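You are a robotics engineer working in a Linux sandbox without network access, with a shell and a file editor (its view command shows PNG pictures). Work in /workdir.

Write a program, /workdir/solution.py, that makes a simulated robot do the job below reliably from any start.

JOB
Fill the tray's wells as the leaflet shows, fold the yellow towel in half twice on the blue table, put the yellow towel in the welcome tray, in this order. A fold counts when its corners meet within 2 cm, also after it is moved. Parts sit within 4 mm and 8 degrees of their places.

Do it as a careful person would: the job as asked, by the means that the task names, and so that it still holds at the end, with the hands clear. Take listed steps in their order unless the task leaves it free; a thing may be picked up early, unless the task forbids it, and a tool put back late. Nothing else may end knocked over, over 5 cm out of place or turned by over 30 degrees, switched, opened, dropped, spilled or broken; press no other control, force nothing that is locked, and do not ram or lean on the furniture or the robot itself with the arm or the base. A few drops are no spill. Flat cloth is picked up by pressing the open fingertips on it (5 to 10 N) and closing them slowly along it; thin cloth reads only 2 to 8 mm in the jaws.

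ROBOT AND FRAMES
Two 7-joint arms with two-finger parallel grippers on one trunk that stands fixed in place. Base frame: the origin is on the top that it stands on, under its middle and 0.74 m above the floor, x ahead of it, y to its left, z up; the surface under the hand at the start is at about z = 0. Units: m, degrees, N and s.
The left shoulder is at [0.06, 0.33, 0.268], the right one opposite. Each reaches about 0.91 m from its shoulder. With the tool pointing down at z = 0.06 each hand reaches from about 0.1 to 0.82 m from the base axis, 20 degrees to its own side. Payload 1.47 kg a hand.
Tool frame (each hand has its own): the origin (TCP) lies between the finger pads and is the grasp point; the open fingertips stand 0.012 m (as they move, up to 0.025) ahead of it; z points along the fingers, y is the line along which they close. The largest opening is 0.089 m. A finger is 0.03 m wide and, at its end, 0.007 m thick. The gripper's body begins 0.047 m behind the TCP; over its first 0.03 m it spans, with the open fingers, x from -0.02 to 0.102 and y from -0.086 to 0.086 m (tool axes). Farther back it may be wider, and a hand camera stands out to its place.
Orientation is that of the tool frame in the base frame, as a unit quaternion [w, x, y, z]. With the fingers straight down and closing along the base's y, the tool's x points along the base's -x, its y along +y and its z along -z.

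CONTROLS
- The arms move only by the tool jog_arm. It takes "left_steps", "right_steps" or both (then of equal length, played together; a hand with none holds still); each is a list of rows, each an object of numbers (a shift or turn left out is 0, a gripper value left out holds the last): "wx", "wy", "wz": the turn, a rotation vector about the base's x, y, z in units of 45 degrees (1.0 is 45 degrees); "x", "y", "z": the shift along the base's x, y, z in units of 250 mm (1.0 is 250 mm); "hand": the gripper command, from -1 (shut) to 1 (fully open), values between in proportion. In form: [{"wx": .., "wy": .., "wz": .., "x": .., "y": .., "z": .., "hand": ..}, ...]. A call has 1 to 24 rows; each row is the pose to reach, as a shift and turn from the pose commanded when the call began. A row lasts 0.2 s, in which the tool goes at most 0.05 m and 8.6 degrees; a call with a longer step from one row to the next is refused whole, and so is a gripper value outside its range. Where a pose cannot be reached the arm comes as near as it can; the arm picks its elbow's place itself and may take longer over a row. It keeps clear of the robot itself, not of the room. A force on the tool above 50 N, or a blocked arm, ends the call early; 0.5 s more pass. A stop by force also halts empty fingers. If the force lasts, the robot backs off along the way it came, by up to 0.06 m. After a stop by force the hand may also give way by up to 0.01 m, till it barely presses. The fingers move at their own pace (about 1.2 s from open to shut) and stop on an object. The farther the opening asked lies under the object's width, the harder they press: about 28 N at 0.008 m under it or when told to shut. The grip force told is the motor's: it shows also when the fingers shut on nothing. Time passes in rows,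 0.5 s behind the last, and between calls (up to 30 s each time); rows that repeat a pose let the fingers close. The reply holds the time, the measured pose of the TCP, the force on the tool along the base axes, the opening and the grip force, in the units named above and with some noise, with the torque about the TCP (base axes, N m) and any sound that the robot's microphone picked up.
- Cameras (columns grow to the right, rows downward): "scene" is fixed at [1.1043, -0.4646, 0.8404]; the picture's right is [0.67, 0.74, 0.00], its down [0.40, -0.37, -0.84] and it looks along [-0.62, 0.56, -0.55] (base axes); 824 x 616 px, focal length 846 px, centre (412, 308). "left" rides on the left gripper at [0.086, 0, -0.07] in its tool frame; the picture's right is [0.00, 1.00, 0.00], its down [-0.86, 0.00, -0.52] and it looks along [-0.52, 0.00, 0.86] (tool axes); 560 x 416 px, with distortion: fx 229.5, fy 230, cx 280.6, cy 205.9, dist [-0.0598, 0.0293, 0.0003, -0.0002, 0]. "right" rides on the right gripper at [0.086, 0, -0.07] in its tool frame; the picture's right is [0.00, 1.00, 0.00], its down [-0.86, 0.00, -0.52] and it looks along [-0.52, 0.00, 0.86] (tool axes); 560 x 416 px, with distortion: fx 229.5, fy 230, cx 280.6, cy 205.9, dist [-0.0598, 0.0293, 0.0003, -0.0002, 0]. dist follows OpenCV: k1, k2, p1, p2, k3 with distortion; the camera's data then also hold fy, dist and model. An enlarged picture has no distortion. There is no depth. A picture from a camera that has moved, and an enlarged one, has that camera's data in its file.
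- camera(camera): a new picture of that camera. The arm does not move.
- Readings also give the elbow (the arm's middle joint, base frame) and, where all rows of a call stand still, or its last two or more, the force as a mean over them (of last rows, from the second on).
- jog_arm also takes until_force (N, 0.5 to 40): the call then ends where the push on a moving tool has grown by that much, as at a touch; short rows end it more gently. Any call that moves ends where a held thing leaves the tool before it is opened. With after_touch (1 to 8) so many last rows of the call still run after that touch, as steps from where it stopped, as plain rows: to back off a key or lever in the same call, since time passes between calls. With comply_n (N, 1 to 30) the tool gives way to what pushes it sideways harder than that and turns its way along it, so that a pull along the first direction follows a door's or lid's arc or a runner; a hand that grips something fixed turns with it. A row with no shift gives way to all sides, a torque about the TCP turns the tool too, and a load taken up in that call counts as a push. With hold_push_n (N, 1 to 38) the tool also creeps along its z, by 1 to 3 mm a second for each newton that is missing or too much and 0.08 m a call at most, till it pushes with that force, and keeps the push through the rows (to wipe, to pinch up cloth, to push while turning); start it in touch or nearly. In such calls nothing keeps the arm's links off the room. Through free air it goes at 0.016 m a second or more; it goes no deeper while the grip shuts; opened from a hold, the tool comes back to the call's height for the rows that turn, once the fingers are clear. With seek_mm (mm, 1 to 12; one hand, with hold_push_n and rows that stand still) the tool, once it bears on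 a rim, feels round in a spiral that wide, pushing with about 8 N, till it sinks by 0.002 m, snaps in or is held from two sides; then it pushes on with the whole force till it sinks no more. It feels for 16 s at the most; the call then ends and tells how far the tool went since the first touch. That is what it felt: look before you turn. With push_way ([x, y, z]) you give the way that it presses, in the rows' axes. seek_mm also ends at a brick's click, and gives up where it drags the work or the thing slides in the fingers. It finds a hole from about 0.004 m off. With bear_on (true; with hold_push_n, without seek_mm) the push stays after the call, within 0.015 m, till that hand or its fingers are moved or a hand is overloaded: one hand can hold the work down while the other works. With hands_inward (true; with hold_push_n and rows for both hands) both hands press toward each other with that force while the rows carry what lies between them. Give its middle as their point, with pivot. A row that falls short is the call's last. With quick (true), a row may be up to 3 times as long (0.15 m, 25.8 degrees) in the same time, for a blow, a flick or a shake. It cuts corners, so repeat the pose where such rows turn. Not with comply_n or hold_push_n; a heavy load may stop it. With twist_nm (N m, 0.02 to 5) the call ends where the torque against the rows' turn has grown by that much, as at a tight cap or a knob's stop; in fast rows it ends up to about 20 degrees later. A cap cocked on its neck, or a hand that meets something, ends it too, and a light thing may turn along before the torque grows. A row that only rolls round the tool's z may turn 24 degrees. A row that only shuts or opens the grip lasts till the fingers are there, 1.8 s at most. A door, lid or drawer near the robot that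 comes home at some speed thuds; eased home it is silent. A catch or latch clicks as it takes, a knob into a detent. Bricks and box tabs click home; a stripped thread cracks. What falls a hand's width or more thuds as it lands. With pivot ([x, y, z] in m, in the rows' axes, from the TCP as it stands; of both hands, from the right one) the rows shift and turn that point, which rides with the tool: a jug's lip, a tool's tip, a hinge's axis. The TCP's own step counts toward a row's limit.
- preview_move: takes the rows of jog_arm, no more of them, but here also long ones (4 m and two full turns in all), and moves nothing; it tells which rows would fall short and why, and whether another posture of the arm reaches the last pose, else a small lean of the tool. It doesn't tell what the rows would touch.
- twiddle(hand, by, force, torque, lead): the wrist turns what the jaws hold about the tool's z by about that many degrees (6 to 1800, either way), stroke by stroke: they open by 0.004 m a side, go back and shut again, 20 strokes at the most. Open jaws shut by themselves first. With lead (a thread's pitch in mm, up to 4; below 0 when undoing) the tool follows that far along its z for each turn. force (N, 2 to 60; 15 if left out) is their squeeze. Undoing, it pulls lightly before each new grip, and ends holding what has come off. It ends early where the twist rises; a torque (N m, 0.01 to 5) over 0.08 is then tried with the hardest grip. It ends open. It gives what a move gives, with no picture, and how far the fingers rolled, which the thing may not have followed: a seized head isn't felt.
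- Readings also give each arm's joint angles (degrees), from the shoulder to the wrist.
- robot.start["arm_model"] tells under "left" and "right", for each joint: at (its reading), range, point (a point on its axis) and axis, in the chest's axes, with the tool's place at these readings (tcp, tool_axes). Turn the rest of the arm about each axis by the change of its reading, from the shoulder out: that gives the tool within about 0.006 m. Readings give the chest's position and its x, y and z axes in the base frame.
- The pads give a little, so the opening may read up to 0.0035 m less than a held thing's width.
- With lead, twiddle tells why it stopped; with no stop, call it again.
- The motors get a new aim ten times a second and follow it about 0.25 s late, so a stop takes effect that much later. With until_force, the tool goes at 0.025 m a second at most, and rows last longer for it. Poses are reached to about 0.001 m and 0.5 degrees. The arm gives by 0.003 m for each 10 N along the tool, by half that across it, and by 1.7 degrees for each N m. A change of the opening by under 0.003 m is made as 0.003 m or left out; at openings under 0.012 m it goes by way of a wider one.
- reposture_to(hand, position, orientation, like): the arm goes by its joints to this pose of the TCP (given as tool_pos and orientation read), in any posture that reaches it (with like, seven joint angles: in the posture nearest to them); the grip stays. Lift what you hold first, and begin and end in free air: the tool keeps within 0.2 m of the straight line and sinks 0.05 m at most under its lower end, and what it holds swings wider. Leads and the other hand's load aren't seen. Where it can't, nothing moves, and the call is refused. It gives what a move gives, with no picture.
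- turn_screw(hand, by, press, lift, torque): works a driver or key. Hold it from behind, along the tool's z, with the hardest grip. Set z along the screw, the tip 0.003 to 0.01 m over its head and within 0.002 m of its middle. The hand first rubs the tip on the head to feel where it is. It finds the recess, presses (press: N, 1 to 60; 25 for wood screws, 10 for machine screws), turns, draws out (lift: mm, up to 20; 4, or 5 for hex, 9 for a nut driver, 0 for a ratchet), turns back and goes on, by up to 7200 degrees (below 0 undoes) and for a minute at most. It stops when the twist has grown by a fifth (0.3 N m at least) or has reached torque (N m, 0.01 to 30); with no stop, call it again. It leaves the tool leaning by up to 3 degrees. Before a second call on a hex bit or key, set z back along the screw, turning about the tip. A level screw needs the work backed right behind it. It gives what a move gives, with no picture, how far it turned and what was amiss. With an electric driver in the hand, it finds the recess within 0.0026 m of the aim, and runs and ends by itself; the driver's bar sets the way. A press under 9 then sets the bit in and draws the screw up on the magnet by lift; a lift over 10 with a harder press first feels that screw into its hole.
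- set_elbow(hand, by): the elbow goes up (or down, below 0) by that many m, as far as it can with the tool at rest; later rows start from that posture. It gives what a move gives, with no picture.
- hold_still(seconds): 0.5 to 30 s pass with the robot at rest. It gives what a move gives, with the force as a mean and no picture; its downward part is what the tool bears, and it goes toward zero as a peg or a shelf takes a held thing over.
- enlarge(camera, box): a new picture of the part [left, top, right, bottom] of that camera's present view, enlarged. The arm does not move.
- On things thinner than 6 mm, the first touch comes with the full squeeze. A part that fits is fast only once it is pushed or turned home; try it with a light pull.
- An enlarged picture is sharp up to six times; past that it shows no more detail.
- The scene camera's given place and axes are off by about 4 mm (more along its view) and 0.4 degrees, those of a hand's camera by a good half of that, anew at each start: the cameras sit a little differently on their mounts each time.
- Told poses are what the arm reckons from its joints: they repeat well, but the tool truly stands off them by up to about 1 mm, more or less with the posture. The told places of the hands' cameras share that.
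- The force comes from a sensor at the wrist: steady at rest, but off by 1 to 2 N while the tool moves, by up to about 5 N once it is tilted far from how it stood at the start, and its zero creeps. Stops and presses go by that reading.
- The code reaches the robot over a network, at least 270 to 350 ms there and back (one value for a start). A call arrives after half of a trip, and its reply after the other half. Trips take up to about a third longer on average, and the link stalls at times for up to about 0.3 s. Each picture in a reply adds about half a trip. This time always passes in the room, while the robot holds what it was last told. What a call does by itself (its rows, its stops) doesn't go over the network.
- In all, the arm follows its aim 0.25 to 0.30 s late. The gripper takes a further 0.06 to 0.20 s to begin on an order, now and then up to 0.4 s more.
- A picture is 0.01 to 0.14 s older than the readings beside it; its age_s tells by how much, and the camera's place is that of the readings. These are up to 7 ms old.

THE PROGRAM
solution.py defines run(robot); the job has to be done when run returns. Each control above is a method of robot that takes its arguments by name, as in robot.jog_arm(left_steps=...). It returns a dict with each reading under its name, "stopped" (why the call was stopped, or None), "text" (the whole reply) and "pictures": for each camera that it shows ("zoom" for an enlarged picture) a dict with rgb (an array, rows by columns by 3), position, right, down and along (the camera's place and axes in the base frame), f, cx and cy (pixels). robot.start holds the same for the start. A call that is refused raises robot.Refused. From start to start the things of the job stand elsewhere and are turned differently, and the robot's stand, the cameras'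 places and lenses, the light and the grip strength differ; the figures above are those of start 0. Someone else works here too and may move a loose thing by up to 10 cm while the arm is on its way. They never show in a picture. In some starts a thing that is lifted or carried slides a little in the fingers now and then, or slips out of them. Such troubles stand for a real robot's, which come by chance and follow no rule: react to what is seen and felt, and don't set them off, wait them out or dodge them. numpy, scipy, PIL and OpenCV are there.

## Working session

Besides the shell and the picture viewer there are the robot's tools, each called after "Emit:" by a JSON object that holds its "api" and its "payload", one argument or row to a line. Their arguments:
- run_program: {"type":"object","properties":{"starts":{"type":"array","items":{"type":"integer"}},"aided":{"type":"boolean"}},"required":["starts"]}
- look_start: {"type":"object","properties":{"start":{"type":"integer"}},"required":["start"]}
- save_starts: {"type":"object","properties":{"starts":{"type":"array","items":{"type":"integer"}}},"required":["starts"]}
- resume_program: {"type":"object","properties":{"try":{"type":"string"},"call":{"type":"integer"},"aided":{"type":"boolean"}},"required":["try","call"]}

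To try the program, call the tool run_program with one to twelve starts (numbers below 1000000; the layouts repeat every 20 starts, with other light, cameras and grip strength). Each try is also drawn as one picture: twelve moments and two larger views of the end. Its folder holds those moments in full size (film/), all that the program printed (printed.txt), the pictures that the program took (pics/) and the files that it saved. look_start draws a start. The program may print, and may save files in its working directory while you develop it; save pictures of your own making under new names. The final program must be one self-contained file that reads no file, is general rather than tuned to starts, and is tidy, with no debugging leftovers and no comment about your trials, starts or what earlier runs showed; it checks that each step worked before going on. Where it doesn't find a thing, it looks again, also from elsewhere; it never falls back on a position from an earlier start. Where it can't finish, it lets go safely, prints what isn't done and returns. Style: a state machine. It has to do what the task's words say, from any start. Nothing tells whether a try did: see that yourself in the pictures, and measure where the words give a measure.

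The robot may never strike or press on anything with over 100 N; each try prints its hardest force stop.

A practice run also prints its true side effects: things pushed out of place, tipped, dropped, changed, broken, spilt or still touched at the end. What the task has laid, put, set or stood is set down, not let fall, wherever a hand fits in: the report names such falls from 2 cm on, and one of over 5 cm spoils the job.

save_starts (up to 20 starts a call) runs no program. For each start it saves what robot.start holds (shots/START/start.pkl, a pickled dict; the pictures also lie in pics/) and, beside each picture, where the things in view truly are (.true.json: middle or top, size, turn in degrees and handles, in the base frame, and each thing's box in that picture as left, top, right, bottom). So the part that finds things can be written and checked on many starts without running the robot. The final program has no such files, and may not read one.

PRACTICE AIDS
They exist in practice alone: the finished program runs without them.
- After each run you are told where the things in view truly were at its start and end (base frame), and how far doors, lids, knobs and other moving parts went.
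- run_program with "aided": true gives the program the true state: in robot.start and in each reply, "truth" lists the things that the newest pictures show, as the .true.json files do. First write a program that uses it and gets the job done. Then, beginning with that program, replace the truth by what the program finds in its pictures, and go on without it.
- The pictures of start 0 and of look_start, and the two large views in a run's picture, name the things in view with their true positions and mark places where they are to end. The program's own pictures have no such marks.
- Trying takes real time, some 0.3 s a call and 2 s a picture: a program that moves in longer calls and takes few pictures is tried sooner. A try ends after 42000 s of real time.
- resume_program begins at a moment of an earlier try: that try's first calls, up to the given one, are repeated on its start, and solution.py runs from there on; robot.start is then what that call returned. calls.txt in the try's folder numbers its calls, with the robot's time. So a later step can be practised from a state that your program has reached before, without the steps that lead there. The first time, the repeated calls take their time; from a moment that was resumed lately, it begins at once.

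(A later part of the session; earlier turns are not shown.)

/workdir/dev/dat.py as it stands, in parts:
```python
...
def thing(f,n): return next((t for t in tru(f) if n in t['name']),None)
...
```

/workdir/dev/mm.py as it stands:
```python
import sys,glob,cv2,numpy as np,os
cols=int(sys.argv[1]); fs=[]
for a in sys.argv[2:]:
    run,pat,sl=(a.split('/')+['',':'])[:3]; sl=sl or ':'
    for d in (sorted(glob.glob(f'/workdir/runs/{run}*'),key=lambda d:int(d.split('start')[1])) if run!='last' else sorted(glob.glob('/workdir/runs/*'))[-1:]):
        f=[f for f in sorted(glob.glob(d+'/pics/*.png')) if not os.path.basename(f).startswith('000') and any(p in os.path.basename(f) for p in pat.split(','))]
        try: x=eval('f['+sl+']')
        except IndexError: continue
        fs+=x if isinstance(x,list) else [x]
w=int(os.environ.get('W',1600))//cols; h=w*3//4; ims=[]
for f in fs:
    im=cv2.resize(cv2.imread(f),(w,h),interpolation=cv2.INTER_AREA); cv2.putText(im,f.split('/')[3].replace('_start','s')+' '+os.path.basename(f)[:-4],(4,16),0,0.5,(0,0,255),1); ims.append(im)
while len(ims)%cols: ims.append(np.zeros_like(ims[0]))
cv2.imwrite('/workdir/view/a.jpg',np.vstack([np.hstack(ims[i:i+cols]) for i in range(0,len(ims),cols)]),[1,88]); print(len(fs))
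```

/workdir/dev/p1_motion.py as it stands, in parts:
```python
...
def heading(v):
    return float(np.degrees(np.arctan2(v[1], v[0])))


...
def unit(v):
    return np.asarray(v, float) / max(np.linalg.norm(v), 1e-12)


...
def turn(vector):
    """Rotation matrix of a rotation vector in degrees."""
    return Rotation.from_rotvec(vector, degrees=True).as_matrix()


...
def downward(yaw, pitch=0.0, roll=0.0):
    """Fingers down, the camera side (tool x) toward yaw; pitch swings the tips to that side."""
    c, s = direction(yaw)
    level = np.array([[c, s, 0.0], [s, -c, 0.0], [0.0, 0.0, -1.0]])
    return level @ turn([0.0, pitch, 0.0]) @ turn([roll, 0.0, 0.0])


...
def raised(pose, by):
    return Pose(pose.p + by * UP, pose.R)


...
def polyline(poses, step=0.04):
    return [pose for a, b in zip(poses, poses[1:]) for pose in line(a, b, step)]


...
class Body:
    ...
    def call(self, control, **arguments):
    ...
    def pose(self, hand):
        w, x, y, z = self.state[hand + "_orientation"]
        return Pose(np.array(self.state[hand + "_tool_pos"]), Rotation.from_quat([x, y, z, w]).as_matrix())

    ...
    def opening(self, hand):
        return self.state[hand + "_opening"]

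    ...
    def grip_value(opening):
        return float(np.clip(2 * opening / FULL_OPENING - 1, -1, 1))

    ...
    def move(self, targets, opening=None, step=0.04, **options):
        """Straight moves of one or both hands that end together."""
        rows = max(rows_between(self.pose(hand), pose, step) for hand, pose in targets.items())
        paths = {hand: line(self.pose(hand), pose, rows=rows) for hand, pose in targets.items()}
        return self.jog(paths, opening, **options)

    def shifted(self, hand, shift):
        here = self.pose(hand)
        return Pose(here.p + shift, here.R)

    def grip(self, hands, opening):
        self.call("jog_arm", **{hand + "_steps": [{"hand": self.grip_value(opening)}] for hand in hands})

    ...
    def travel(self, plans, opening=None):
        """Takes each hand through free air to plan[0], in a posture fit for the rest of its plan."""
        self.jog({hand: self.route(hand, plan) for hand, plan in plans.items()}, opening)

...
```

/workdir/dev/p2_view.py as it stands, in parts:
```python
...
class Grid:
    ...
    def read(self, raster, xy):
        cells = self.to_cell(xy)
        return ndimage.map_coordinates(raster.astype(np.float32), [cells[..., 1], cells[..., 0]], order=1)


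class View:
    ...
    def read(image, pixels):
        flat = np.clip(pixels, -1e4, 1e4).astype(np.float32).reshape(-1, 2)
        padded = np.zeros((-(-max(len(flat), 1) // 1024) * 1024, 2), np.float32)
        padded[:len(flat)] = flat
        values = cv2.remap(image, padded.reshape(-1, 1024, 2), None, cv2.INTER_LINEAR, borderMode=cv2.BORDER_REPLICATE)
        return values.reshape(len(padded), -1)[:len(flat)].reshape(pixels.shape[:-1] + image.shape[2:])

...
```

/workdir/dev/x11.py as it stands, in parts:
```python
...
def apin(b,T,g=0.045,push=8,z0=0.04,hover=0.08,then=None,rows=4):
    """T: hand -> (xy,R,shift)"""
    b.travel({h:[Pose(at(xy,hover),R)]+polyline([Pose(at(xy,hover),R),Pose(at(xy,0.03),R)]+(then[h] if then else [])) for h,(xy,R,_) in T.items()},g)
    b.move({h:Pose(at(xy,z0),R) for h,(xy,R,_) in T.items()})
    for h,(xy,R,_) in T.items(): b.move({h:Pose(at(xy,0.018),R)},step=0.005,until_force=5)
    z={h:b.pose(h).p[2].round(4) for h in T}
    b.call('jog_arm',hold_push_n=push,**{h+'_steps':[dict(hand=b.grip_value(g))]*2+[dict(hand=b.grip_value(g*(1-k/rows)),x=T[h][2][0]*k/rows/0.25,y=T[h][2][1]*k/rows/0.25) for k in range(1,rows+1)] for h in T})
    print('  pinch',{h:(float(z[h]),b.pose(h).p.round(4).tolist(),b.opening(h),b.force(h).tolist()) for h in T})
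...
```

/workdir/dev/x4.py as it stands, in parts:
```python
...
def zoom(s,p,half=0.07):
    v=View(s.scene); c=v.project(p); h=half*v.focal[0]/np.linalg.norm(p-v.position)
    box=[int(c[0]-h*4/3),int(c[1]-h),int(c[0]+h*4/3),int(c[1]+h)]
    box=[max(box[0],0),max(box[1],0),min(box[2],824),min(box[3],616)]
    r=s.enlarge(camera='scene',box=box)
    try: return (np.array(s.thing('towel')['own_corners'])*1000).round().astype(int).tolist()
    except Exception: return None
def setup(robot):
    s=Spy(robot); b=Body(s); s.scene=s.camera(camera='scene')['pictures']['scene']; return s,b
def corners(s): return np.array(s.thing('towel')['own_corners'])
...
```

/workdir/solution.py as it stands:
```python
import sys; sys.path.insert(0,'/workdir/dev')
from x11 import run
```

View /workdir/view/a.jpg

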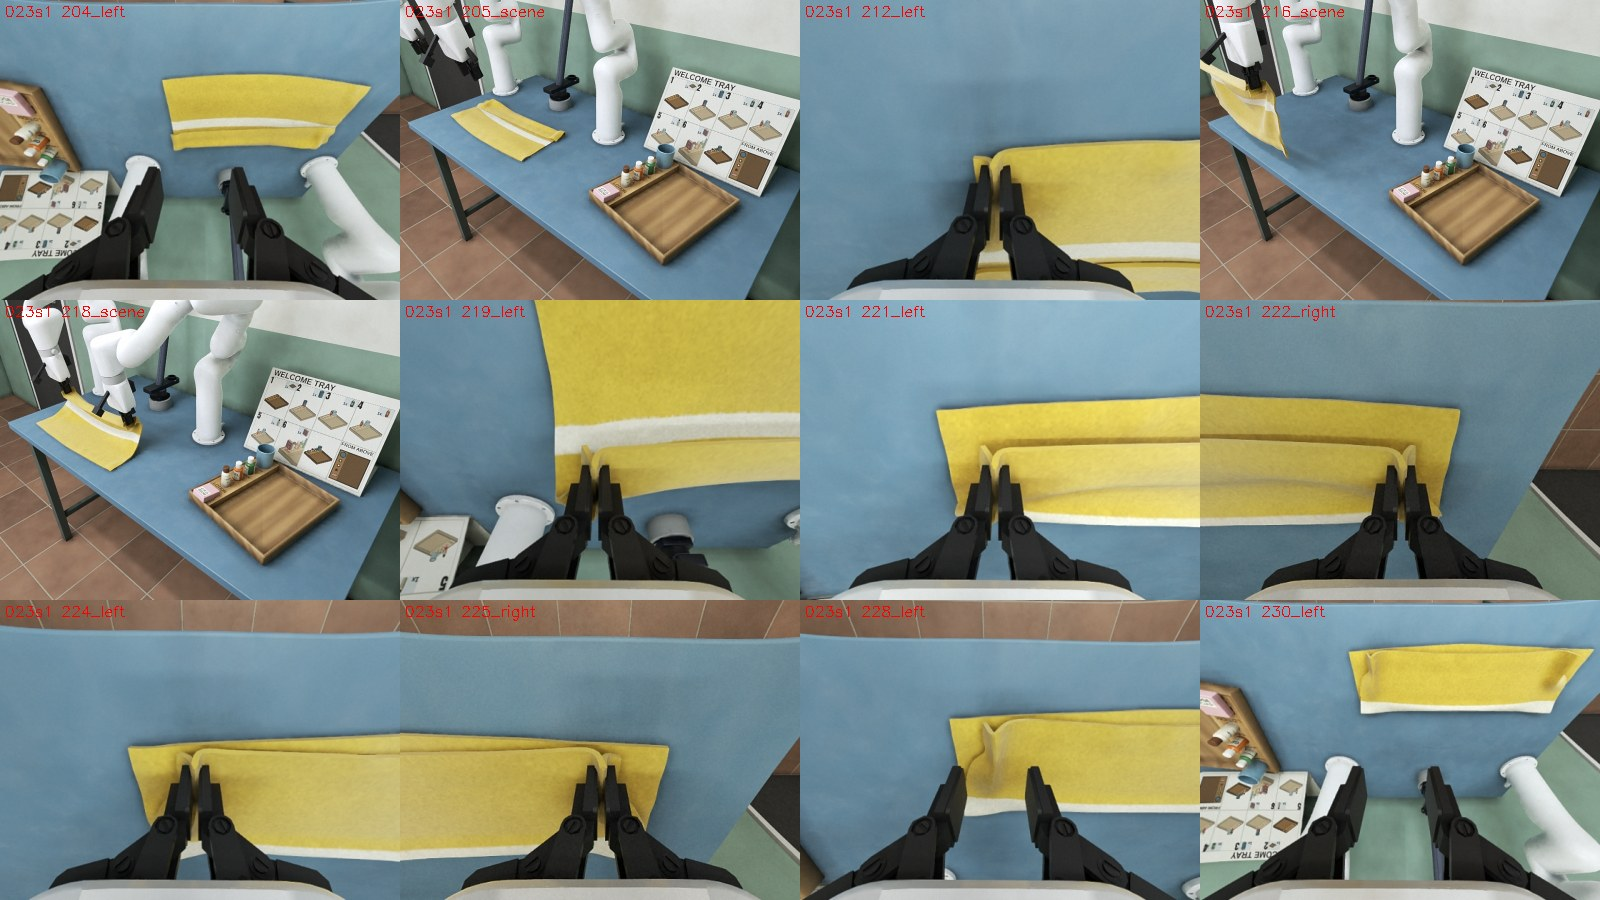

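```bash
cd /workdir; cat > dev/x12.py <<'E'
from x11 import *
def unpin(b,T,g=0.045,push=3,rows=4):
    b.call('jog_arm',hold_push_n=push,**{h+'_steps':[dict(hand=-1)]+[dict(hand=b.grip_value(g*k/rows),x=T[h][0]*k/rows/0.25,y=T[h][1]*k/rows/0.25) for k in range(1,rows+1)] for h in T})
def run(robot):
    s,b=setup(robot); b.side_by_side=True; C=corners(s)
    u=np.array([0,1.0]); y=(b.pose('left').p[1]-b.pose('right').p[1])/2
    b.move({'left':Pose(np.array([0.427,b.pose('left').p[1],0.058]),downward(0)),'right':Pose(np.array([0.429,b.pose('right').p[1],0.04]),downward(0))})
    b.move({'right':raised(b.pose('right'),-0.02)},step=0.005,until_force=2); print(b.pose('right').p)
    unpin(b,{'right':-0.024*u},g=0.055); b.grip(['left'],0.07); st(s,'open','left'); st(s,'','right')
    b.move({h:raised(b.pose(h),0.06) for h in HANDS}); st(s,'released','left'); st(s,'','right')
    b.move({'left':B(0.45,0.15,0.33,-15)['left'],'right':B(0.42,0.42,0.33,-15)['right']}); C=st(s,'','left'); b.side_by_side=False
    u=unit(C[1,:2]-C[0,:2]); n=np.array([u[1],-u[0]]); m=(C[0,:2]+C[1,:2])/2-0.07*n; R=downward(heading(n)); h='left'
    def P(d,z): return Pose(at(m+d*u,z),R)
    path=[P(0,0.27),P(0,0.255),P(0.05,0.22),P(0.12,0.15),P(0.18,0.08),P(0.22,0.045)]
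    apin(b,{h:(m,R,0*u)},g=0.06,z0=0.05,then={h:polyline([P(0,0.03)]+path)}); st(s,'pinched',h)
    b.move({h:P(0,0.15)}); zoom(s,at(m,0.08),0.2); b.move({h:P(0,0.29)}); print(zoom(s,at(m,0.14),0.2),b.opening(h))
    b.jog({h:polyline([b.pose(h)]+path[1:4])}); print(zoom(s,at(m+0.06*u,0.08),0.2))
    b.jog({h:polyline([b.pose(h)]+path[4:])}); print(zoom(s,at(m+0.1*u,0.04),0.2))
    b.grip([h],0.05); b.move({h:raised(b.pose(h),0.06)}); b.move({h:Pose(at(m+0.1*u+0.03*n,0.22),downward(0,-15))}); st(s,'done',h); print(s.thing('towel'))
E
sed -i 's/x11/x12/' solution.py; sed -n 179,184p runs/023_start1/calls.txt
```

```text
179 435.3 s camera
180 437.1 s jog_arm
181 437.5 s camera
182 438.0 s camera
183 439.4 s jog_arm
184 439.7 s camera
```

Emit:
{"api": "resume_program", "payload": {
  "try": "023_start1",
  "call": 182,
  "aided": true
}}

```text
start 1: the program ran to its end; ended at 481 s after 30 calls; force stops 0; side effects: none; picture: runs/024_start1/film.png
truly, at the start (base frame, m): oak welcome tray middle [0.244, 0.678, 0.017], turned 78.0 degrees; blue tooth tumbler middle [0.172, 0.04, 0.043], turned -26.0 degrees; little shampoo bottle middle [0.265, 0.028, 0.039], turned 55.0 degrees; little gel bottle middle [0.367, -0.09, 0.043], turned -115.0 degrees; little lotion bottle middle [0.479, 0.158, 0.046], turned -24.0 degrees; wrapped rose soap middle [0.322, 0.038, 0.031], turned 79.0 degrees; yellow towel middle [0.284, 0.238, 0.022], its own corners [[0.196, 0.189, 0.009], [0.313, 0.321, 0.003], [0.296, 0.258, 0.064], [0.343, 0.087, 0.003]], 25% lying open; blue table top [0.17, 0.3, 0.0], turned 90.0 degrees; welcome tray top [0.251, 0.715, 0.006], turned 78.0 degrees
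truly, at the end (base frame, m): oak welcome tray middle [0.244, 0.683, 0.017], turned 78.0 degrees; blue tooth tumbler middle [0.109, 0.605, 0.049], turned -12.0 degrees; little shampoo bottle middle [0.174, 0.591, 0.045], turned 47.0 degrees; little gel bottle middle [0.227, 0.581, 0.049], turned -94.0 degrees; little lotion bottle middle [0.277, 0.57, 0.052], turned -16.0 degrees; wrapped rose soap middle [0.35, 0.556, 0.041], turned 79.0 degrees; yellow towel middle [0.38, 0.092, 0.014], its own corners [[0.429, -0.029, 0.007], [0.447, -0.028, 0.003], [0.463, -0.011, 0.003], [0.422, -0.035, 0.029]], 27% lying open; blue table top [0.17, 0.3, 0.0], turned 90.0 degrees; welcome tray top [0.252, 0.72, 0.006], turned 78.0 degrees
[ 0.4302 -0.2244  0.0327]
[445/107] open [[452, -274, 3], [445, 221, 3], [454, 217, 8], [448, -274, 11]] open 0.52 o 0.0705 0.0551 call 6
[445/112]  [[452, -274, 3], [445, 221, 3], [454, 217, 8], [448, -274, 11]] open 0.52 o 0.0705 0.0551 call 7
[448/125] released [[452, -274, 3], [445, 221, 3], [454, 217, 8], [448, -274, 11]] open 0.52 o 0.0705 0.0551 call 9
[448/128]  [[452, -274, 3], [445, 221, 3], [454, 217, 8], [448, -274, 11]] open 0.52 o 0.0705 0.0551 call 10
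[452/140]  [[452, -274, 3], [445, 221, 3], [454, 217, 8], [448, -274, 11]] open 0.52 o 0.0705 0.0551 call 12
  pinch {'left': (0.0286, [0.3801, -0.0297, 0.0317], 0.012, [-0.1, -0.2, 8.2])}
[464/255] pinched [[448, -255, 3], [447, 202, 3], [456, 197, 8], [444, -254, 11]] open 0.46 o 0.012 0.0551 call 18
[[427, -22, 26], [454, -16, 29], [469, -16, 45], [421, -39, 38]] 0.0099
[[430, -30, 3], [453, -16, 3], [467, -12, 3], [421, -58, 21]]
[[429, -29, 7], [447, -28, 3], [463, -11, 3], [422, -34, 30]]
[480/453] done [[429, -29, 7], [447, -28, 3], [463, -11, 3], [422, -35, 29]] open 0.27 o 0.0499 0.0551 call 30
{'name': 'yellow towel', 'centre': [0.38, 0.092, 0.014], 'corners': [[0.311, 0.203, 0.026], [0.292, -0.021, 0.003], [0.447, -0.028, 0.003], [0.457, 0.204, 0.022]], 'top_z': 0.043, 'own_corners': [[0.429, -0.029, 0.007], [0.447, -0.028, 0.003], [0.463, -0.011, 0.003], [0.422, -0.035, 0.029]], 'lies_open': 0.27}
```

```bash
cd /workdir; W=1600 python3 dev/mm.py 4 last//-12:; tail -1 runs/024_start1/calls.txt
```

```text
12
212 480.4 s camera
```

View /workdir/view/a.jpg

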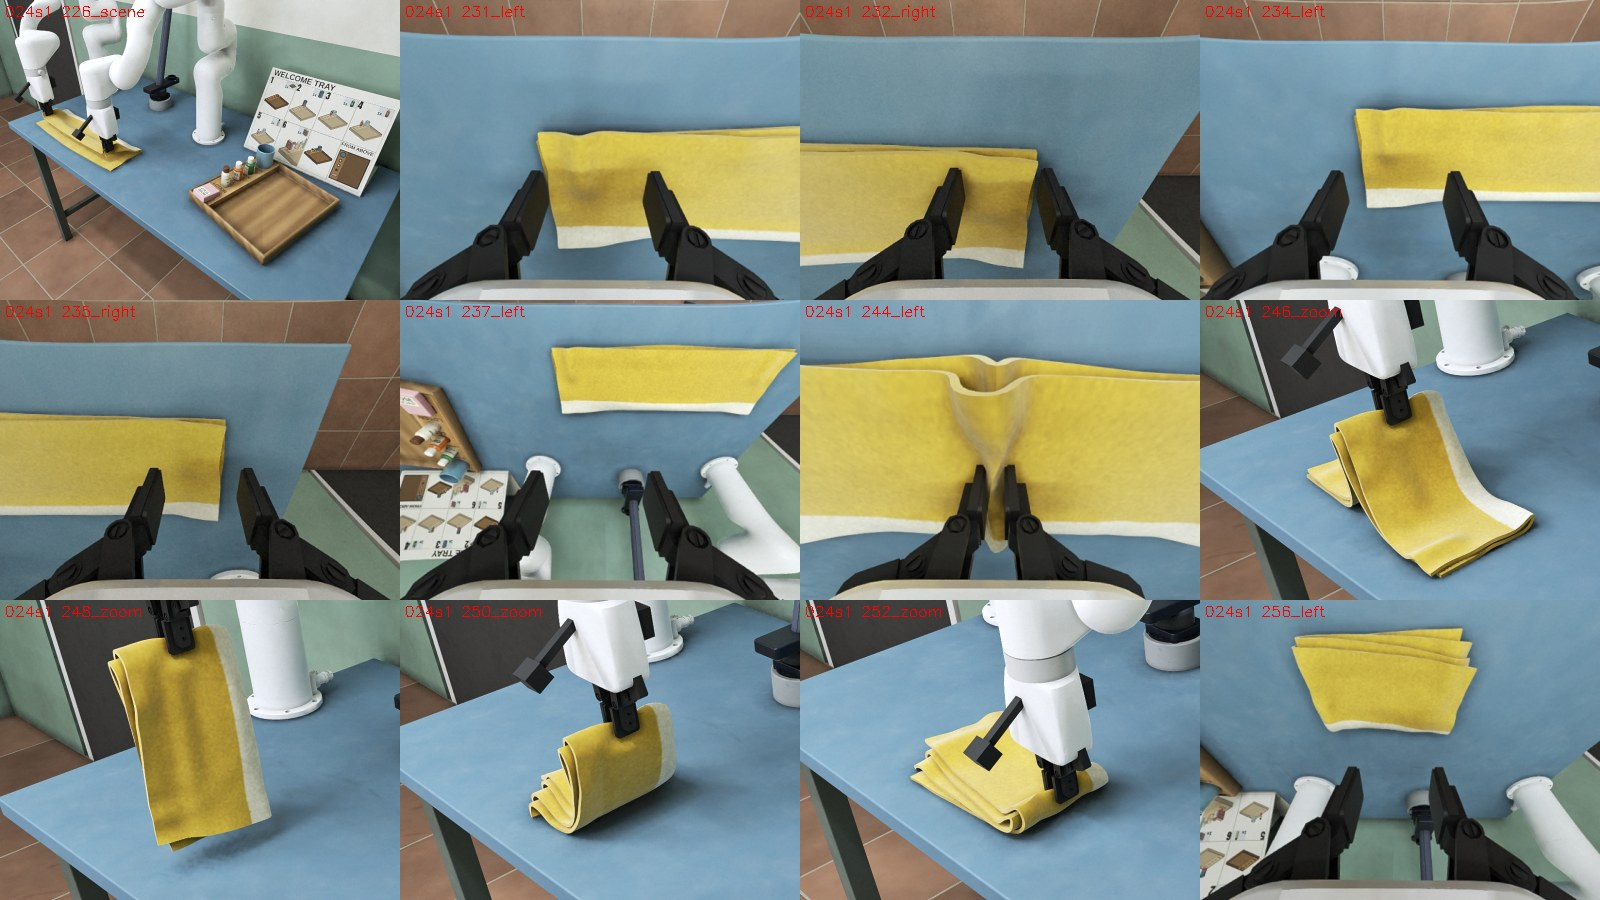

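```bash
cd /workdir; cat > dev/x13.py <<'E'
from x12 import *
import os
def variant():
    f='/workdir/dev/variant.txt'; v=open(f).read().split(); open(f,'w').write(' '.join(v[1:])); print('variant',v[0]); return v[0]
def run(robot):
    V=variant(); s,b=setup(robot); C=corners(s); h='right'
    b.travel({'left':[Pose(np.array([0.40,0.52,0.30]),downward(10))]})
    A=(C[1,:2]+C[2,:2])/2; Bc=(C[0,:2]+C[3,:2])/2; u=unit(Bc-A); n=np.array([-u[1],u[0]]); L=np.linalg.norm(Bc-A); axis=np.cross(UP,at(u,0))
    def P(d,side,z,lean,R): return Pose(at(A+d*u-side*n,z),turn(lean*axis)@R)
    if V=='1':
        R=downward(heading(n)); side=0.05
        path=[P(d,side,z,l,R) for d,z,l in ((0.06,0.08,5),(0.13,0.15,15),(0.25,0.19,25),(0.36,0.14,35),(L-0.08,0.075,40),(L-0.035,0.045,40))]
        apin(b,{h:(A+0.032*u-side*n,R,0.022*u)},g=0.05,z0=0.045,then={h:polyline([P(0.05,side,0.03,0,R)]+path)})
    else:
        R=downward(heading(-u)); side=0.06
        path=[P(d,side,z,l,R) for d,z,l in ((0.04,0.08,-10),(0.12,0.16,15),(0.24,0.20,40),(0.36,0.15,60),(L-0.06,0.085,68),(L-0.025,0.055,68))]
        apin(b,{h:(A+0.008*u-side*n,turn(-28*axis)@R,0*u)},g=0.05,z0=0.045,then={h:polyline([P(0.01,side,0.03,-28,R)]+path)})
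    st(s,'pinched',h)
    b.jog({h:polyline([b.pose(h)]+path[:3])}); print(zoom(s,b.pose(h).p-0.06*UP,0.16))
    b.jog({h:polyline([b.pose(h)]+path[3:5])}); print(zoom(s,b.pose(h).p,0.13)); st(s,'near',h)
    b.move({h:path[5]}); print(zoom(s,b.pose(h).p,0.13),b.opening(h)); st(s,'down',h)
    b.grip([h],0.05); print(zoom(s,b.pose(h).p,0.13)); b.move({h:b.shifted(h,-0.04*b.pose(h).R[:,2]+0.03*UP)}); print(zoom(s,at(Bc-0.1*u-0.07*n,0.02),0.16))
    b.travel({h:[Pose(at(Bc-0.08*u,0.22),downward(0,-15))]}); st(s,'done',h); print(s.thing('towel'))
E
sed -i 's/x12/x13/' solution.py; echo "1 2" > dev/variant.txt; sed -n 192,196p runs/024_start1/calls.txt
```

```text
192 448.6 s camera
193 452.1 s jog_arm
194 452.4 s camera
195 453.0 s preview_move
196 456.1 s jog_arm
```

Emit:
{"api": "resume_program", "payload": {
  "try": "024_start1",
  "call": 194,
  "aided": true
}}

```text
start 1: the program ran to its end; ended at 484 s after 24 calls; force stops 0; side effects: none; picture: runs/025_start1/film.png
truly, at the start (base frame, m): oak welcome tray middle [0.244, 0.678, 0.017], turned 78.0 degrees; blue tooth tumbler middle [0.172, 0.04, 0.043], turned -26.0 degrees; little shampoo bottle middle [0.265, 0.028, 0.039], turned 55.0 degrees; little gel bottle middle [0.367, -0.09, 0.043], turned -115.0 degrees; little lotion bottle middle [0.479, 0.158, 0.046], turned -24.0 degrees; wrapped rose soap middle [0.322, 0.038, 0.031], turned 79.0 degrees; yellow towel middle [0.284, 0.238, 0.022], its own corners [[0.196, 0.189, 0.009], [0.313, 0.321, 0.003], [0.296, 0.258, 0.064], [0.343, 0.087, 0.003]], 25% lying open; blue table top [0.17, 0.3, 0.0], turned 90.0 degrees; welcome tray top [0.251, 0.715, 0.006], turned 78.0 degrees
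truly, at the end (base frame, m): oak welcome tray middle [0.244, 0.683, 0.017], turned 78.0 degrees; blue tooth tumbler middle [0.109, 0.605, 0.049], turned -12.0 degrees; little shampoo bottle middle [0.174, 0.591, 0.045], turned 47.0 degrees; little gel bottle middle [0.227, 0.581, 0.049], turned -94.0 degrees; little lotion bottle middle [0.277, 0.57, 0.052], turned -16.0 degrees; wrapped rose soap middle [0.35, 0.556, 0.041], turned 79.0 degrees; yellow towel middle [0.395, -0.151, 0.013], its own corners [[0.449, -0.302, 0.003], [0.517, -0.097, 0.003], [0.449, -0.285, 0.018], [0.446, -0.302, 0.012]], 31% lying open; blue table top [0.17, 0.3, 0.0], turned 90.0 degrees; welcome tray top [0.252, 0.72, 0.006], turned 78.0 degrees
variant 1
  pinch {'right': (0.0311, [0.4003, 0.167, 0.0315], 0.0179, [-0.3, 0.3, 10.8])}
[467/91] pinched [[452, -274, 3], [444, 192, 3], [449, 192, 9], [448, -274, 11]] open 0.49 o 0.0705 0.0179 call 9
[[452, -274, 3], [499, -33, 16], [451, -6, 162], [448, -274, 11]]
[[452, -274, 3], [517, -59, 3], [453, -160, 64], [448, -274, 11]]
[473/187] near [[452, -274, 3], [517, -59, 3], [453, -160, 64], [448, -274, 11]] open 0.33 o 0.0705 0.0052 call 14
[[449, -296, 3], [516, -92, 3], [452, -206, 35], [445, -296, 10]] 0.0052
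[476/221] down [[449, -296, 3], [516, -92, 3], [452, -206, 35], [445, -296, 10]] open 0.31 o 0.0705 0.0052 call 17
[[449, -302, 3], [516, -97, 3], [458, -205, 35], [446, -302, 12]]
[[449, -302, 3], [517, -97, 3], [449, -285, 18], [446, -302, 12]]
[483/282] done [[449, -302, 3], [517, -97, 3], [449, -285, 18], [446, -302, 12]] open 0.31 o 0.0705 0.0499 call 24
{'name': 'yellow towel', 'centre': [0.395, -0.151, 0.013], 'corners': [[0.303, -0.299, 0.012], [0.449, -0.302, 0.003], [0.456, -0.007, 0.016], [0.315, -0.046, 0.019]], 'top_z': 0.054, 'own_corners': [[0.449, -0.302, 0.003], [0.517, -0.097, 0.003], [0.449, -0.285, 0.018], [0.446, -0.302, 0.012]], 'lies_open': 0.31}
```

Emit:
{"api": "resume_program", "payload": {
  "try": "024_start1",
  "call": 194,
  "aided": true
}}

```text
start 1: the program crashed; ended at 457 s after 3 calls; force stops 0; side effects: none; picture: runs/026_start1/film.png
truly, at the start (base frame, m): oak welcome tray middle [0.244, 0.678, 0.017], turned 78.0 degrees; blue tooth tumbler middle [0.172, 0.04, 0.043], turned -26.0 degrees; little shampoo bottle middle [0.265, 0.028, 0.039], turned 55.0 degrees; little gel bottle middle [0.367, -0.09, 0.043], turned -115.0 degrees; little lotion bottle middle [0.479, 0.158, 0.046], turned -24.0 degrees; wrapped rose soap middle [0.322, 0.038, 0.031], turned 79.0 degrees; yellow towel middle [0.284, 0.238, 0.022], its own corners [[0.196, 0.189, 0.009], [0.313, 0.321, 0.003], [0.296, 0.258, 0.064], [0.343, 0.087, 0.003]], 25% lying open; blue table top [0.17, 0.3, 0.0], turned 90.0 degrees; welcome tray top [0.251, 0.715, 0.006], turned 78.0 degrees
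truly, at the end (base frame, m): oak welcome tray middle [0.244, 0.683, 0.017], turned 78.0 degrees; blue tooth tumbler middle [0.109, 0.605, 0.049], turned -12.0 degrees; little shampoo bottle middle [0.174, 0.591, 0.045], turned 47.0 degrees; little gel bottle middle [0.227, 0.581, 0.049], turned -94.0 degrees; little lotion bottle middle [0.277, 0.57, 0.052], turned -16.0 degrees; wrapped rose soap middle [0.35, 0.556, 0.041], turned 79.0 degrees; yellow towel middle [0.385, -0.027, 0.006], its own corners [[0.452, -0.274, 0.003], [0.445, 0.221, 0.003], [0.454, 0.217, 0.008], [0.448, -0.274, 0.011]], 52% lying open; blue table top [0.17, 0.3, 0.0], turned 90.0 degrees; welcome tray top [0.252, 0.72, 0.006], turned 78.0 degrees
variant 2
Traceback (most recent call last):
  File "/workdir/dev/x13.py", line 17, in run
    apin(b,{h:(A+0.008*u-side*n,turn(-28*axis)@R,0*u)},g=0.05,z0=0.045,then={h:polyline([P(0.01,side,0.03,-28,R)]+path)})
    ~~~~^^^^^^^^^^^^^^^^^^^^^^^^^^^^^^^^^^^^^^^^^^^^^^^^^^^^^^^^^^^^^^^^^^^^^^^^^^^^^^^^^^^^^^^^^^^^^^^^^^^^^^^^^^^^^^^^^
  File "/workdir/dev/x11.py", line 4, in apin
    b.travel({h:[Pose(at(xy,hover),R)]+polyline([Pose(at(xy,hover),R),Pose(at(xy,0.03),R)]+(then[h] if then else [])) for h,(xy,R,_) in T.items()},g)
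    ~~~~~~~~^^^^^^^^^^^^^^^^^^^^^^^^^^^^^^^^^^^^^^^^^^^^^^^^^^^^^^^^^^^^^^^^^^^^^^^^^^^^^^^^^^^^^^^^^^^^^^^^^^^^^^^^^^^^^^^^^^^^^^^^^^^^^^^^^^^^^^^^^
  File "/workdir/dev/p1_motion.py", line 423, in travel
    self.jog({hand: self.route(hand, plan) for hand, plan in plans.items()}, opening)
                    ~~~~~~~~~~^^^^^^^^^^^^
  File "/workdir/dev/p1_motion.py", line 419, in route
    raise OutOfReach(f"the {hand} arm has no safe way there")
p1_motion.OutOfReach: the right arm has no safe way there
```

```bash
cd /workdir; W=1600 python3 dev/mm.py 5 025//-9: 026//-9:
```

```text
11
```

View /workdir/view/a.jpg

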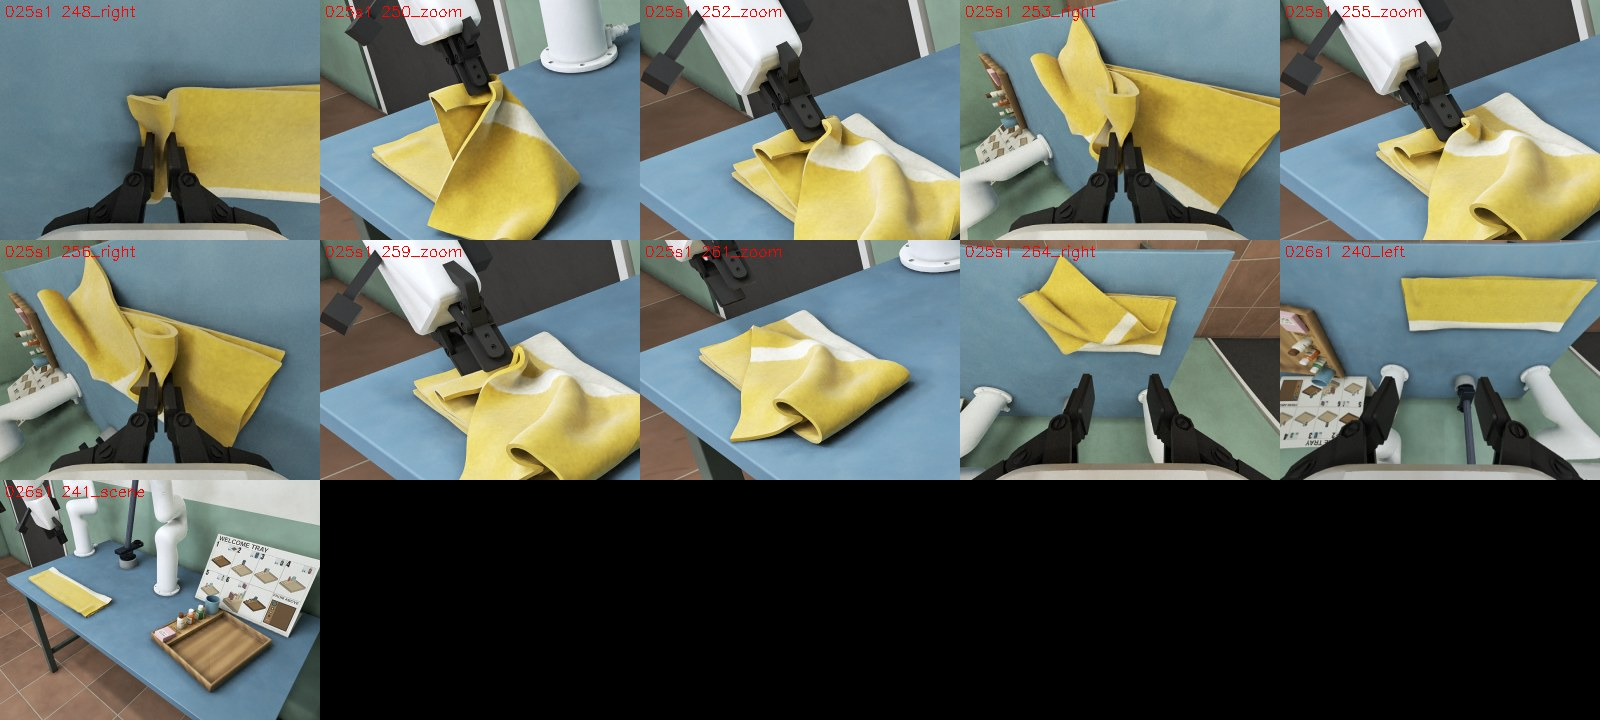

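```bash
cd /workdir; dev/lg 025 | sed -n 4,10p | cut -c1-200; cat > dev/x14.py <<'E'
from x13 import *
def run(robot):
    V=variant(); s,b=setup(robot); C=corners(s); b.side_by_side=True
    b.travel({'right':[Pose(np.array([0.40,-0.25,0.25]),downward(0))],'left':[Pose(np.array([0.40,0.2,0.25]),downward(0))]})
    A=C[1,:2]; Bc=C[0,:2]; u=unit(Bc-A); n=np.array([-u[1],u[0]]); R=downward(heading(n))
    (gl,ol,sl),(gr,orr,sr)={'1':((0.06,-0.004,0.05),(0.075,0.009,0.05)),'2':((0.045,-0.004,0.035),(0.075,-0.004,0.06))}[V]
    apin(b,{'left':(A+(ol+gl/2)*u-sl*n,R,(gl/2-0.005)*u)},g=gl,z0=0.045,rows=5); st(s,'pinched','left'); zoom(s,b.pose('left').p-0.01*UP,0.07)
    apin(b,{'right':(Bc-(orr+gr/2)*u-sr*n,R,-(gr/2-0.005)*u)},g=gr,z0=0.045,rows=5); st(s,'pinched','right'); zoom(s,b.pose('right').p-0.01*UP,0.07)
    b.move({h:b.shifted(h,at(SIDE[h]*0.03*u,0.12)) for h in HANDS}); st(s,'lifted','left'); st(s,'','right')
    for h in HANDS: zoom(s,b.pose(h).p-0.04*UP,0.09)
    b.move({h:b.shifted(h,at(-SIDE[h]*0.06*u,0)) for h in HANDS},until_force=2); st(s,'taut')
E
sed -i 's/x13/x14/' solution.py; echo "1 2" > dev/variant.txt
```

```text
5 t=462/29 {right16}  |r [0.4001, 0.1873, 0.0797] o=0.0499 F=[0.6, 0.2, 0.5] e=0.12 
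6 t=463/34 {right1}  |r [0.3994, 0.1864, 0.045] o=0.0499 F=[0.3, 0.2, 0.5] e=0.13 
7 t=465/52 {right6, 'until_force': 5}  |r [0.4, 0.1873, 0.0311] o=0.0499 F=[0.8, 0.9, 2.4] e=0.13  STOP 6 right: 
8 t=467/84 {'hold_push_n': 8, right6}  |r [0.4003, 0.167, 0.0315] o=0.0179 F=[-0.3, 0.3, 10.8] e=0.13 
10 t=470/140 {right9}  |r [0.3986, -0.0338, 0.1829] o=0.0052 F=[0.7, 0.4, 0.3] e=0.09 
12 t=473/176 {right6}  |r [0.4004, -0.1935, 0.0754] o=0.0052 F=[1.3, 0.7, 0.0] e=0.12 
15 t=476/205 {right2}  |r [0.3992, -0.2392, 0.0447] o=0.0052 F=[0.8, 1.4, 0.3] e=0.13 
```

Emit:
{"api": "resume_program", "payload": {
  "try": "024_start1",
  "call": 194,
  "aided": true
}}

```text
start 1: the program ran to its end; ended at 481 s after 21 calls; force stops 0; side effects: face towel is still touched; picture: runs/027_start1/film.png
truly, at the start (base frame, m): oak welcome tray middle [0.244, 0.678, 0.017], turned 78.0 degrees; blue tooth tumbler middle [0.172, 0.04, 0.043], turned -26.0 degrees; little shampoo bottle middle [0.265, 0.028, 0.039], turned 55.0 degrees; little gel bottle middle [0.367, -0.09, 0.043], turned -115.0 degrees; little lotion bottle middle [0.479, 0.158, 0.046], turned -24.0 degrees; wrapped rose soap middle [0.322, 0.038, 0.031], turned 79.0 degrees; yellow towel middle [0.284, 0.238, 0.022], its own corners [[0.196, 0.189, 0.009], [0.313, 0.321, 0.003], [0.296, 0.258, 0.064], [0.343, 0.087, 0.003]], 25% lying open; blue table top [0.17, 0.3, 0.0], turned 90.0 degrees; welcome tray top [0.251, 0.715, 0.006], turned 78.0 degrees
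truly, at the end (base frame, m): oak welcome tray middle [0.244, 0.683, 0.017], turned 78.0 degrees; blue tooth tumbler middle [0.109, 0.605, 0.049], turned -12.0 degrees; little shampoo bottle middle [0.174, 0.591, 0.045], turned 47.0 degrees; little gel bottle middle [0.227, 0.581, 0.049], turned -94.0 degrees; little lotion bottle middle [0.277, 0.57, 0.052], turned -16.0 degrees; wrapped rose soap middle [0.35, 0.556, 0.041], turned 79.0 degrees; yellow towel middle [0.391, -0.023, 0.101], its own corners [[0.443, -0.214, 0.086], [0.441, 0.189, 0.134], [0.448, 0.192, 0.147], [0.446, -0.219, 0.109]], 36% lying open; blue table top [0.17, 0.3, 0.0], turned 90.0 degrees; welcome tray top [0.252, 0.72, 0.006], turned 78.0 degrees
variant 1
  pinch {'left': (0.0274, [0.4001, 0.1679, 0.0306], 0.0127, [-4.1, 2.6, 23.2])}
[464/79] pinched [[452, -274, 3], [439, 186, 17], [448, 189, 28], [448, -273, 11]] open 0.49 o 0.0127 0.0551 call 7
  pinch {'right': (0.0249, [0.4044, -0.1938, 0.0311], 0.0195, [-1.3, 0.3, 16.7])}
[473/224] pinched [[452, -218, 3], [441, 185, 18], [450, 186, 31], [448, -215, 10]] open 0.44 o 0.0099 0.0195 call 13
[476/278] lifted [[444, -178, 87], [442, 155, 134], [450, 157, 147], [445, -186, 110]] open 0.35 o 0.0091 0.0125 call 16
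[476/287]  [[444, -178, 87], [442, 155, 134], [450, 157, 147], [445, -186, 110]] open 0.35 o 0.0091 0.0125 call 17
[480/355] taut [[444, -214, 86], [441, 189, 134], [448, 192, 147], [447, -219, 109]] open 0.36 o 0.0091 0.0127 call 21
```

Emit:
{"api": "resume_program", "payload": {
  "try": "024_start1",
  "call": 194,
  "aided": true
}}

```text
start 1: the program ran to its end; ended at 481 s after 21 calls; force stops 0; side effects: face towel is still touched; picture: runs/028_start1/film.png
truly, at the start (base frame, m): oak welcome tray middle [0.244, 0.678, 0.017], turned 78.0 degrees; blue tooth tumbler middle [0.172, 0.04, 0.043], turned -26.0 degrees; little shampoo bottle middle [0.265, 0.028, 0.039], turned 55.0 degrees; little gel bottle middle [0.367, -0.09, 0.043], turned -115.0 degrees; little lotion bottle middle [0.479, 0.158, 0.046], turned -24.0 degrees; wrapped rose soap middle [0.322, 0.038, 0.031], turned 79.0 degrees; yellow towel middle [0.284, 0.238, 0.022], its own corners [[0.196, 0.189, 0.009], [0.313, 0.321, 0.003], [0.296, 0.258, 0.064], [0.343, 0.087, 0.003]], 25% lying open; blue table top [0.17, 0.3, 0.0], turned 90.0 degrees; welcome tray top [0.251, 0.715, 0.006], turned 78.0 degrees
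truly, at the end (base frame, m): oak welcome tray middle [0.244, 0.683, 0.017], turned 78.0 degrees; blue tooth tumbler middle [0.109, 0.605, 0.049], turned -12.0 degrees; little shampoo bottle middle [0.174, 0.591, 0.045], turned 47.0 degrees; little gel bottle middle [0.227, 0.581, 0.049], turned -94.0 degrees; little lotion bottle middle [0.277, 0.57, 0.052], turned -16.0 degrees; wrapped rose soap middle [0.35, 0.556, 0.041], turned 79.0 degrees; yellow towel middle [0.393, -0.027, 0.1], its own corners [[0.438, -0.24, 0.114], [0.443, 0.2, 0.125], [0.452, 0.197, 0.145], [0.431, -0.245, 0.126]], 36% lying open; blue table top [0.17, 0.3, 0.0], turned 90.0 degrees; welcome tray top [0.252, 0.72, 0.006], turned 78.0 degrees
variant 2
  pinch {'left': (0.0297, [0.4129, 0.1842, 0.0302], 0.0104, [-1.6, 0.2, 11.3])}
[464/70] pinched [[452, -274, 3], [443, 198, 6], [452, 195, 27], [448, -274, 11]] open 0.5 o 0.0104 0.0551 call 7
  pinch {'right': (0.0238, [0.3944, -0.2064, 0.0284], 0.0164, [-1.9, 0.3, 21.3])}
[473/202] pinched [[443, -237, 5], [443, 198, 7], [452, 195, 27], [437, -242, 15]] open 0.46 o 0.0099 0.0164 call 13
[476/250] lifted [[437, -209, 115], [443, 168, 125], [453, 165, 145], [431, -213, 127]] open 0.37 o 0.0096 0.0099 call 16
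[476/258]  [[437, -209, 115], [443, 168, 125], [453, 165, 145], [431, -213, 127]] open 0.37 o 0.0096 0.0099 call 17
[480/327] taut [[438, -240, 114], [443, 200, 125], [452, 197, 145], [432, -245, 126]] open 0.35 o 0.0096 0.0099 call 21
```

```bash
cd /workdir; W=1600 python3 dev/mm.py 4 027//-9:-1 028//-9:-1
```

```text
16
```

View /workdir/view/a.jpg

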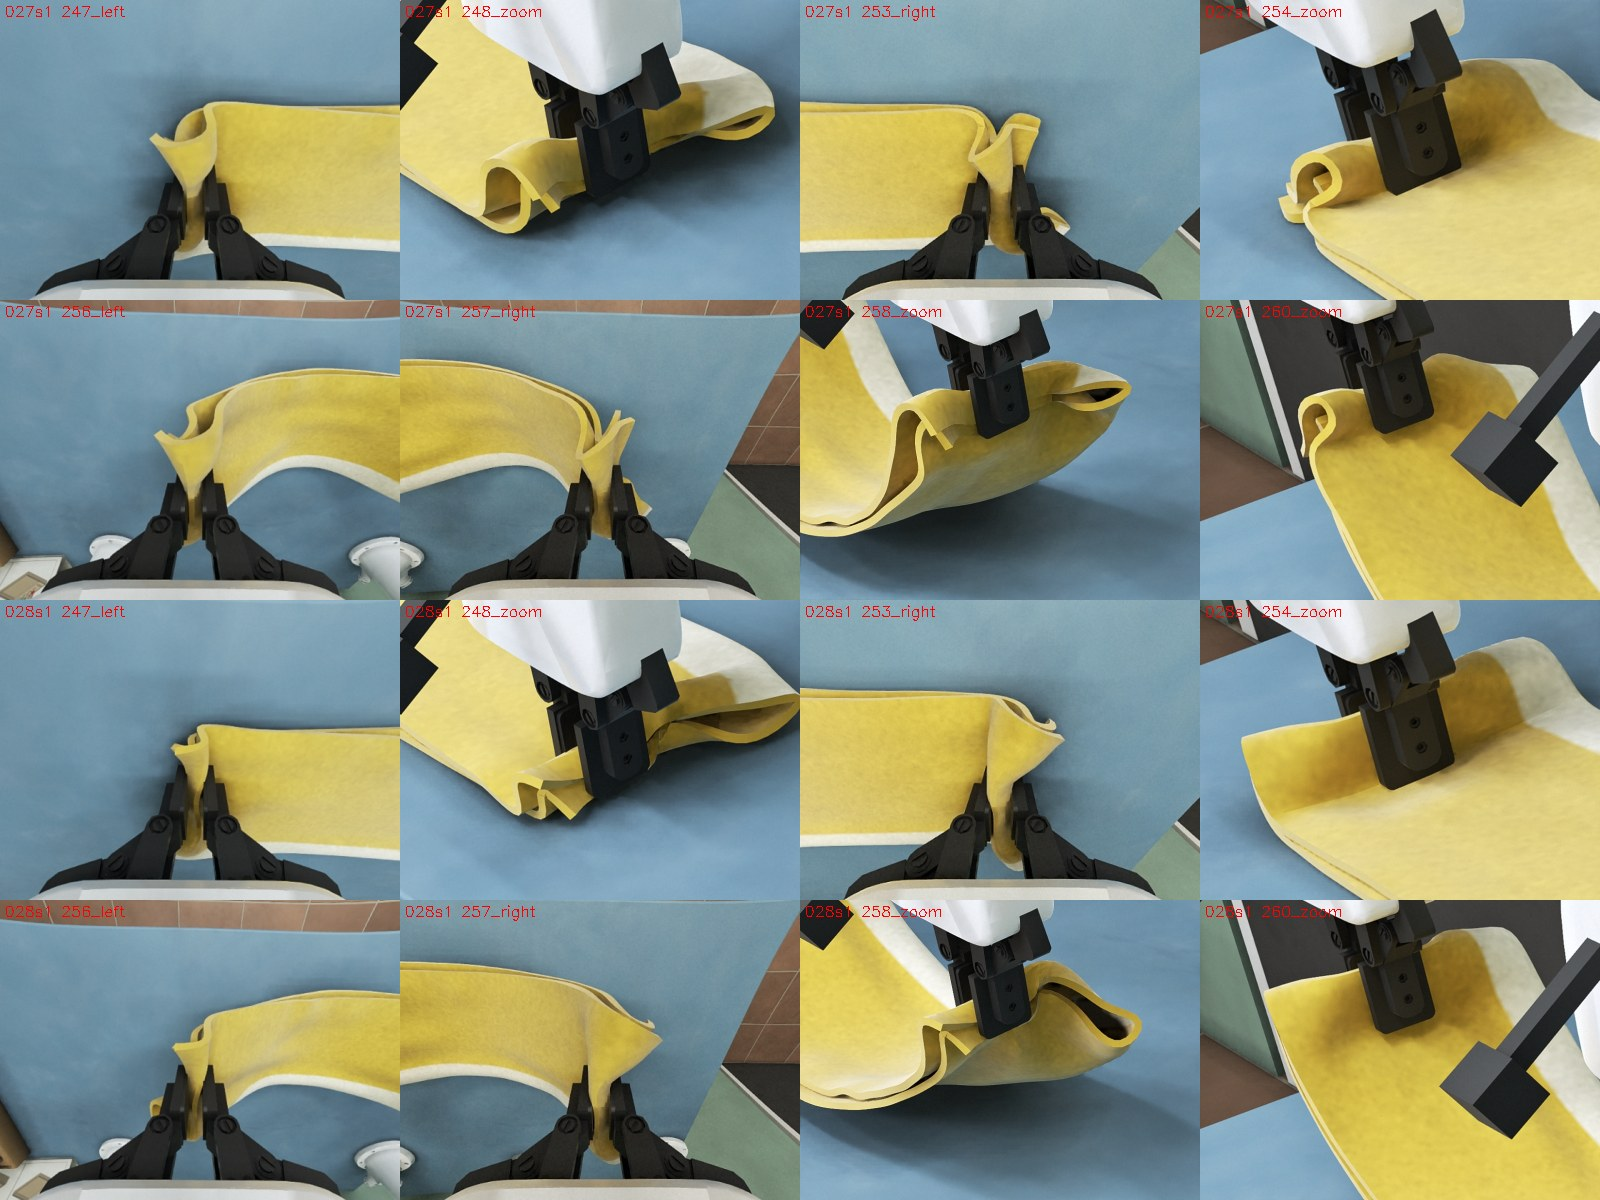

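```bash
cd /workdir; python3 - <<'E'
import re
s=open('dev/x11.py').read()
s=s.replace("for k in range(1,rows+1)] for h in T})\n    print('  pinch'","for k in [*range(1,rows+1),rows,rows]] for h in T})\n    print('  pinch'")
open('dev/x11.py','w').write(s)
E
cat > dev/x15.py <<'E'
from x13 import *
def run(robot):
    V=variant(); s,b=setup(robot); C=corners(s); h='right'
    b.travel({'left':[Pose(np.array([0.40,0.52,0.30]),downward(10))]})
    A=C[1,:2]; Bc=C[0,:2]; u=unit(Bc-A); n=np.array([-u[1],u[0]]); L=np.linalg.norm(Bc-A); axis=np.cross(UP,at(u,0))
    R=downward(heading(n)); side=0.055
    def P(d,z,lean): return Pose(at(A+d*u-side*n,z),turn(lean*axis)@R)
    path=[P(*x) for x in ((0.07,0.08,10),(0.13,0.16,25),(0.24,0.215,40),(0.33,0.17,48),(L-0.09,0.11,48),(L-0.055,0.045,48))]
    apin(b,{h:(A+0.026*u-side*n,R,0.025*u)},g=0.06,z0=0.04,rows=5,then={h:polyline([P(0.05,0.03,0)]+path)})
    b.jog({h:polyline([b.pose(h)]+path[:4])}); print(zoom(s,b.pose(h).p-0.08*UP,0.16),b.opening(h))
    b.move({h:path[4]}); print(zoom(s,b.pose(h).p-0.04*UP,0.13)); st(s,'near',h)
    b.move({h:path[5]}); print(zoom(s,b.pose(h).p,0.13),b.opening(h)); st(s,'down',h)
    b.grip([h],0.04); print(zoom(s,b.pose(h).p,0.13)); b.move({h:b.shifted(h,at(0.07*u,0.04))}); print(zoom(s,at(Bc-0.1*u-0.07*n,0.02),0.16))
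    b.travel({h:[Pose(at(Bc-0.08*u,0.22),downward(0,-15))]}); C=st(s,'done',h); print(s.thing('towel'))
    b.travel({h:[Pose(np.array([0.33,-0.62,0.32]),downward(-45))]}); h='left'
    E=C[0,:2]-side*n; apin(b,{h:(E-0.033*u,R,-0.028*u)},g=0.075,z0=0.05,hover=0.09,rows=6); print(zoom(s,b.pose(h).p,0.09))
    p=b.pose(h).p
    b.jog({h:polyline([b.pose(h),Pose(p+at(-0.03*u,0.08),R),Pose(p+at(-0.14*u,0.19),R),Pose(p+at(-0.2*u,0.28),R)])}); print(zoom(s,b.pose(h).p-0.13*UP,0.17),b.opening(h)); st(s,'hang',h)
E
sed -i 's/x14/x15/' solution.py; echo "1 2" > dev/variant.txt
```

```text
(no output)
```

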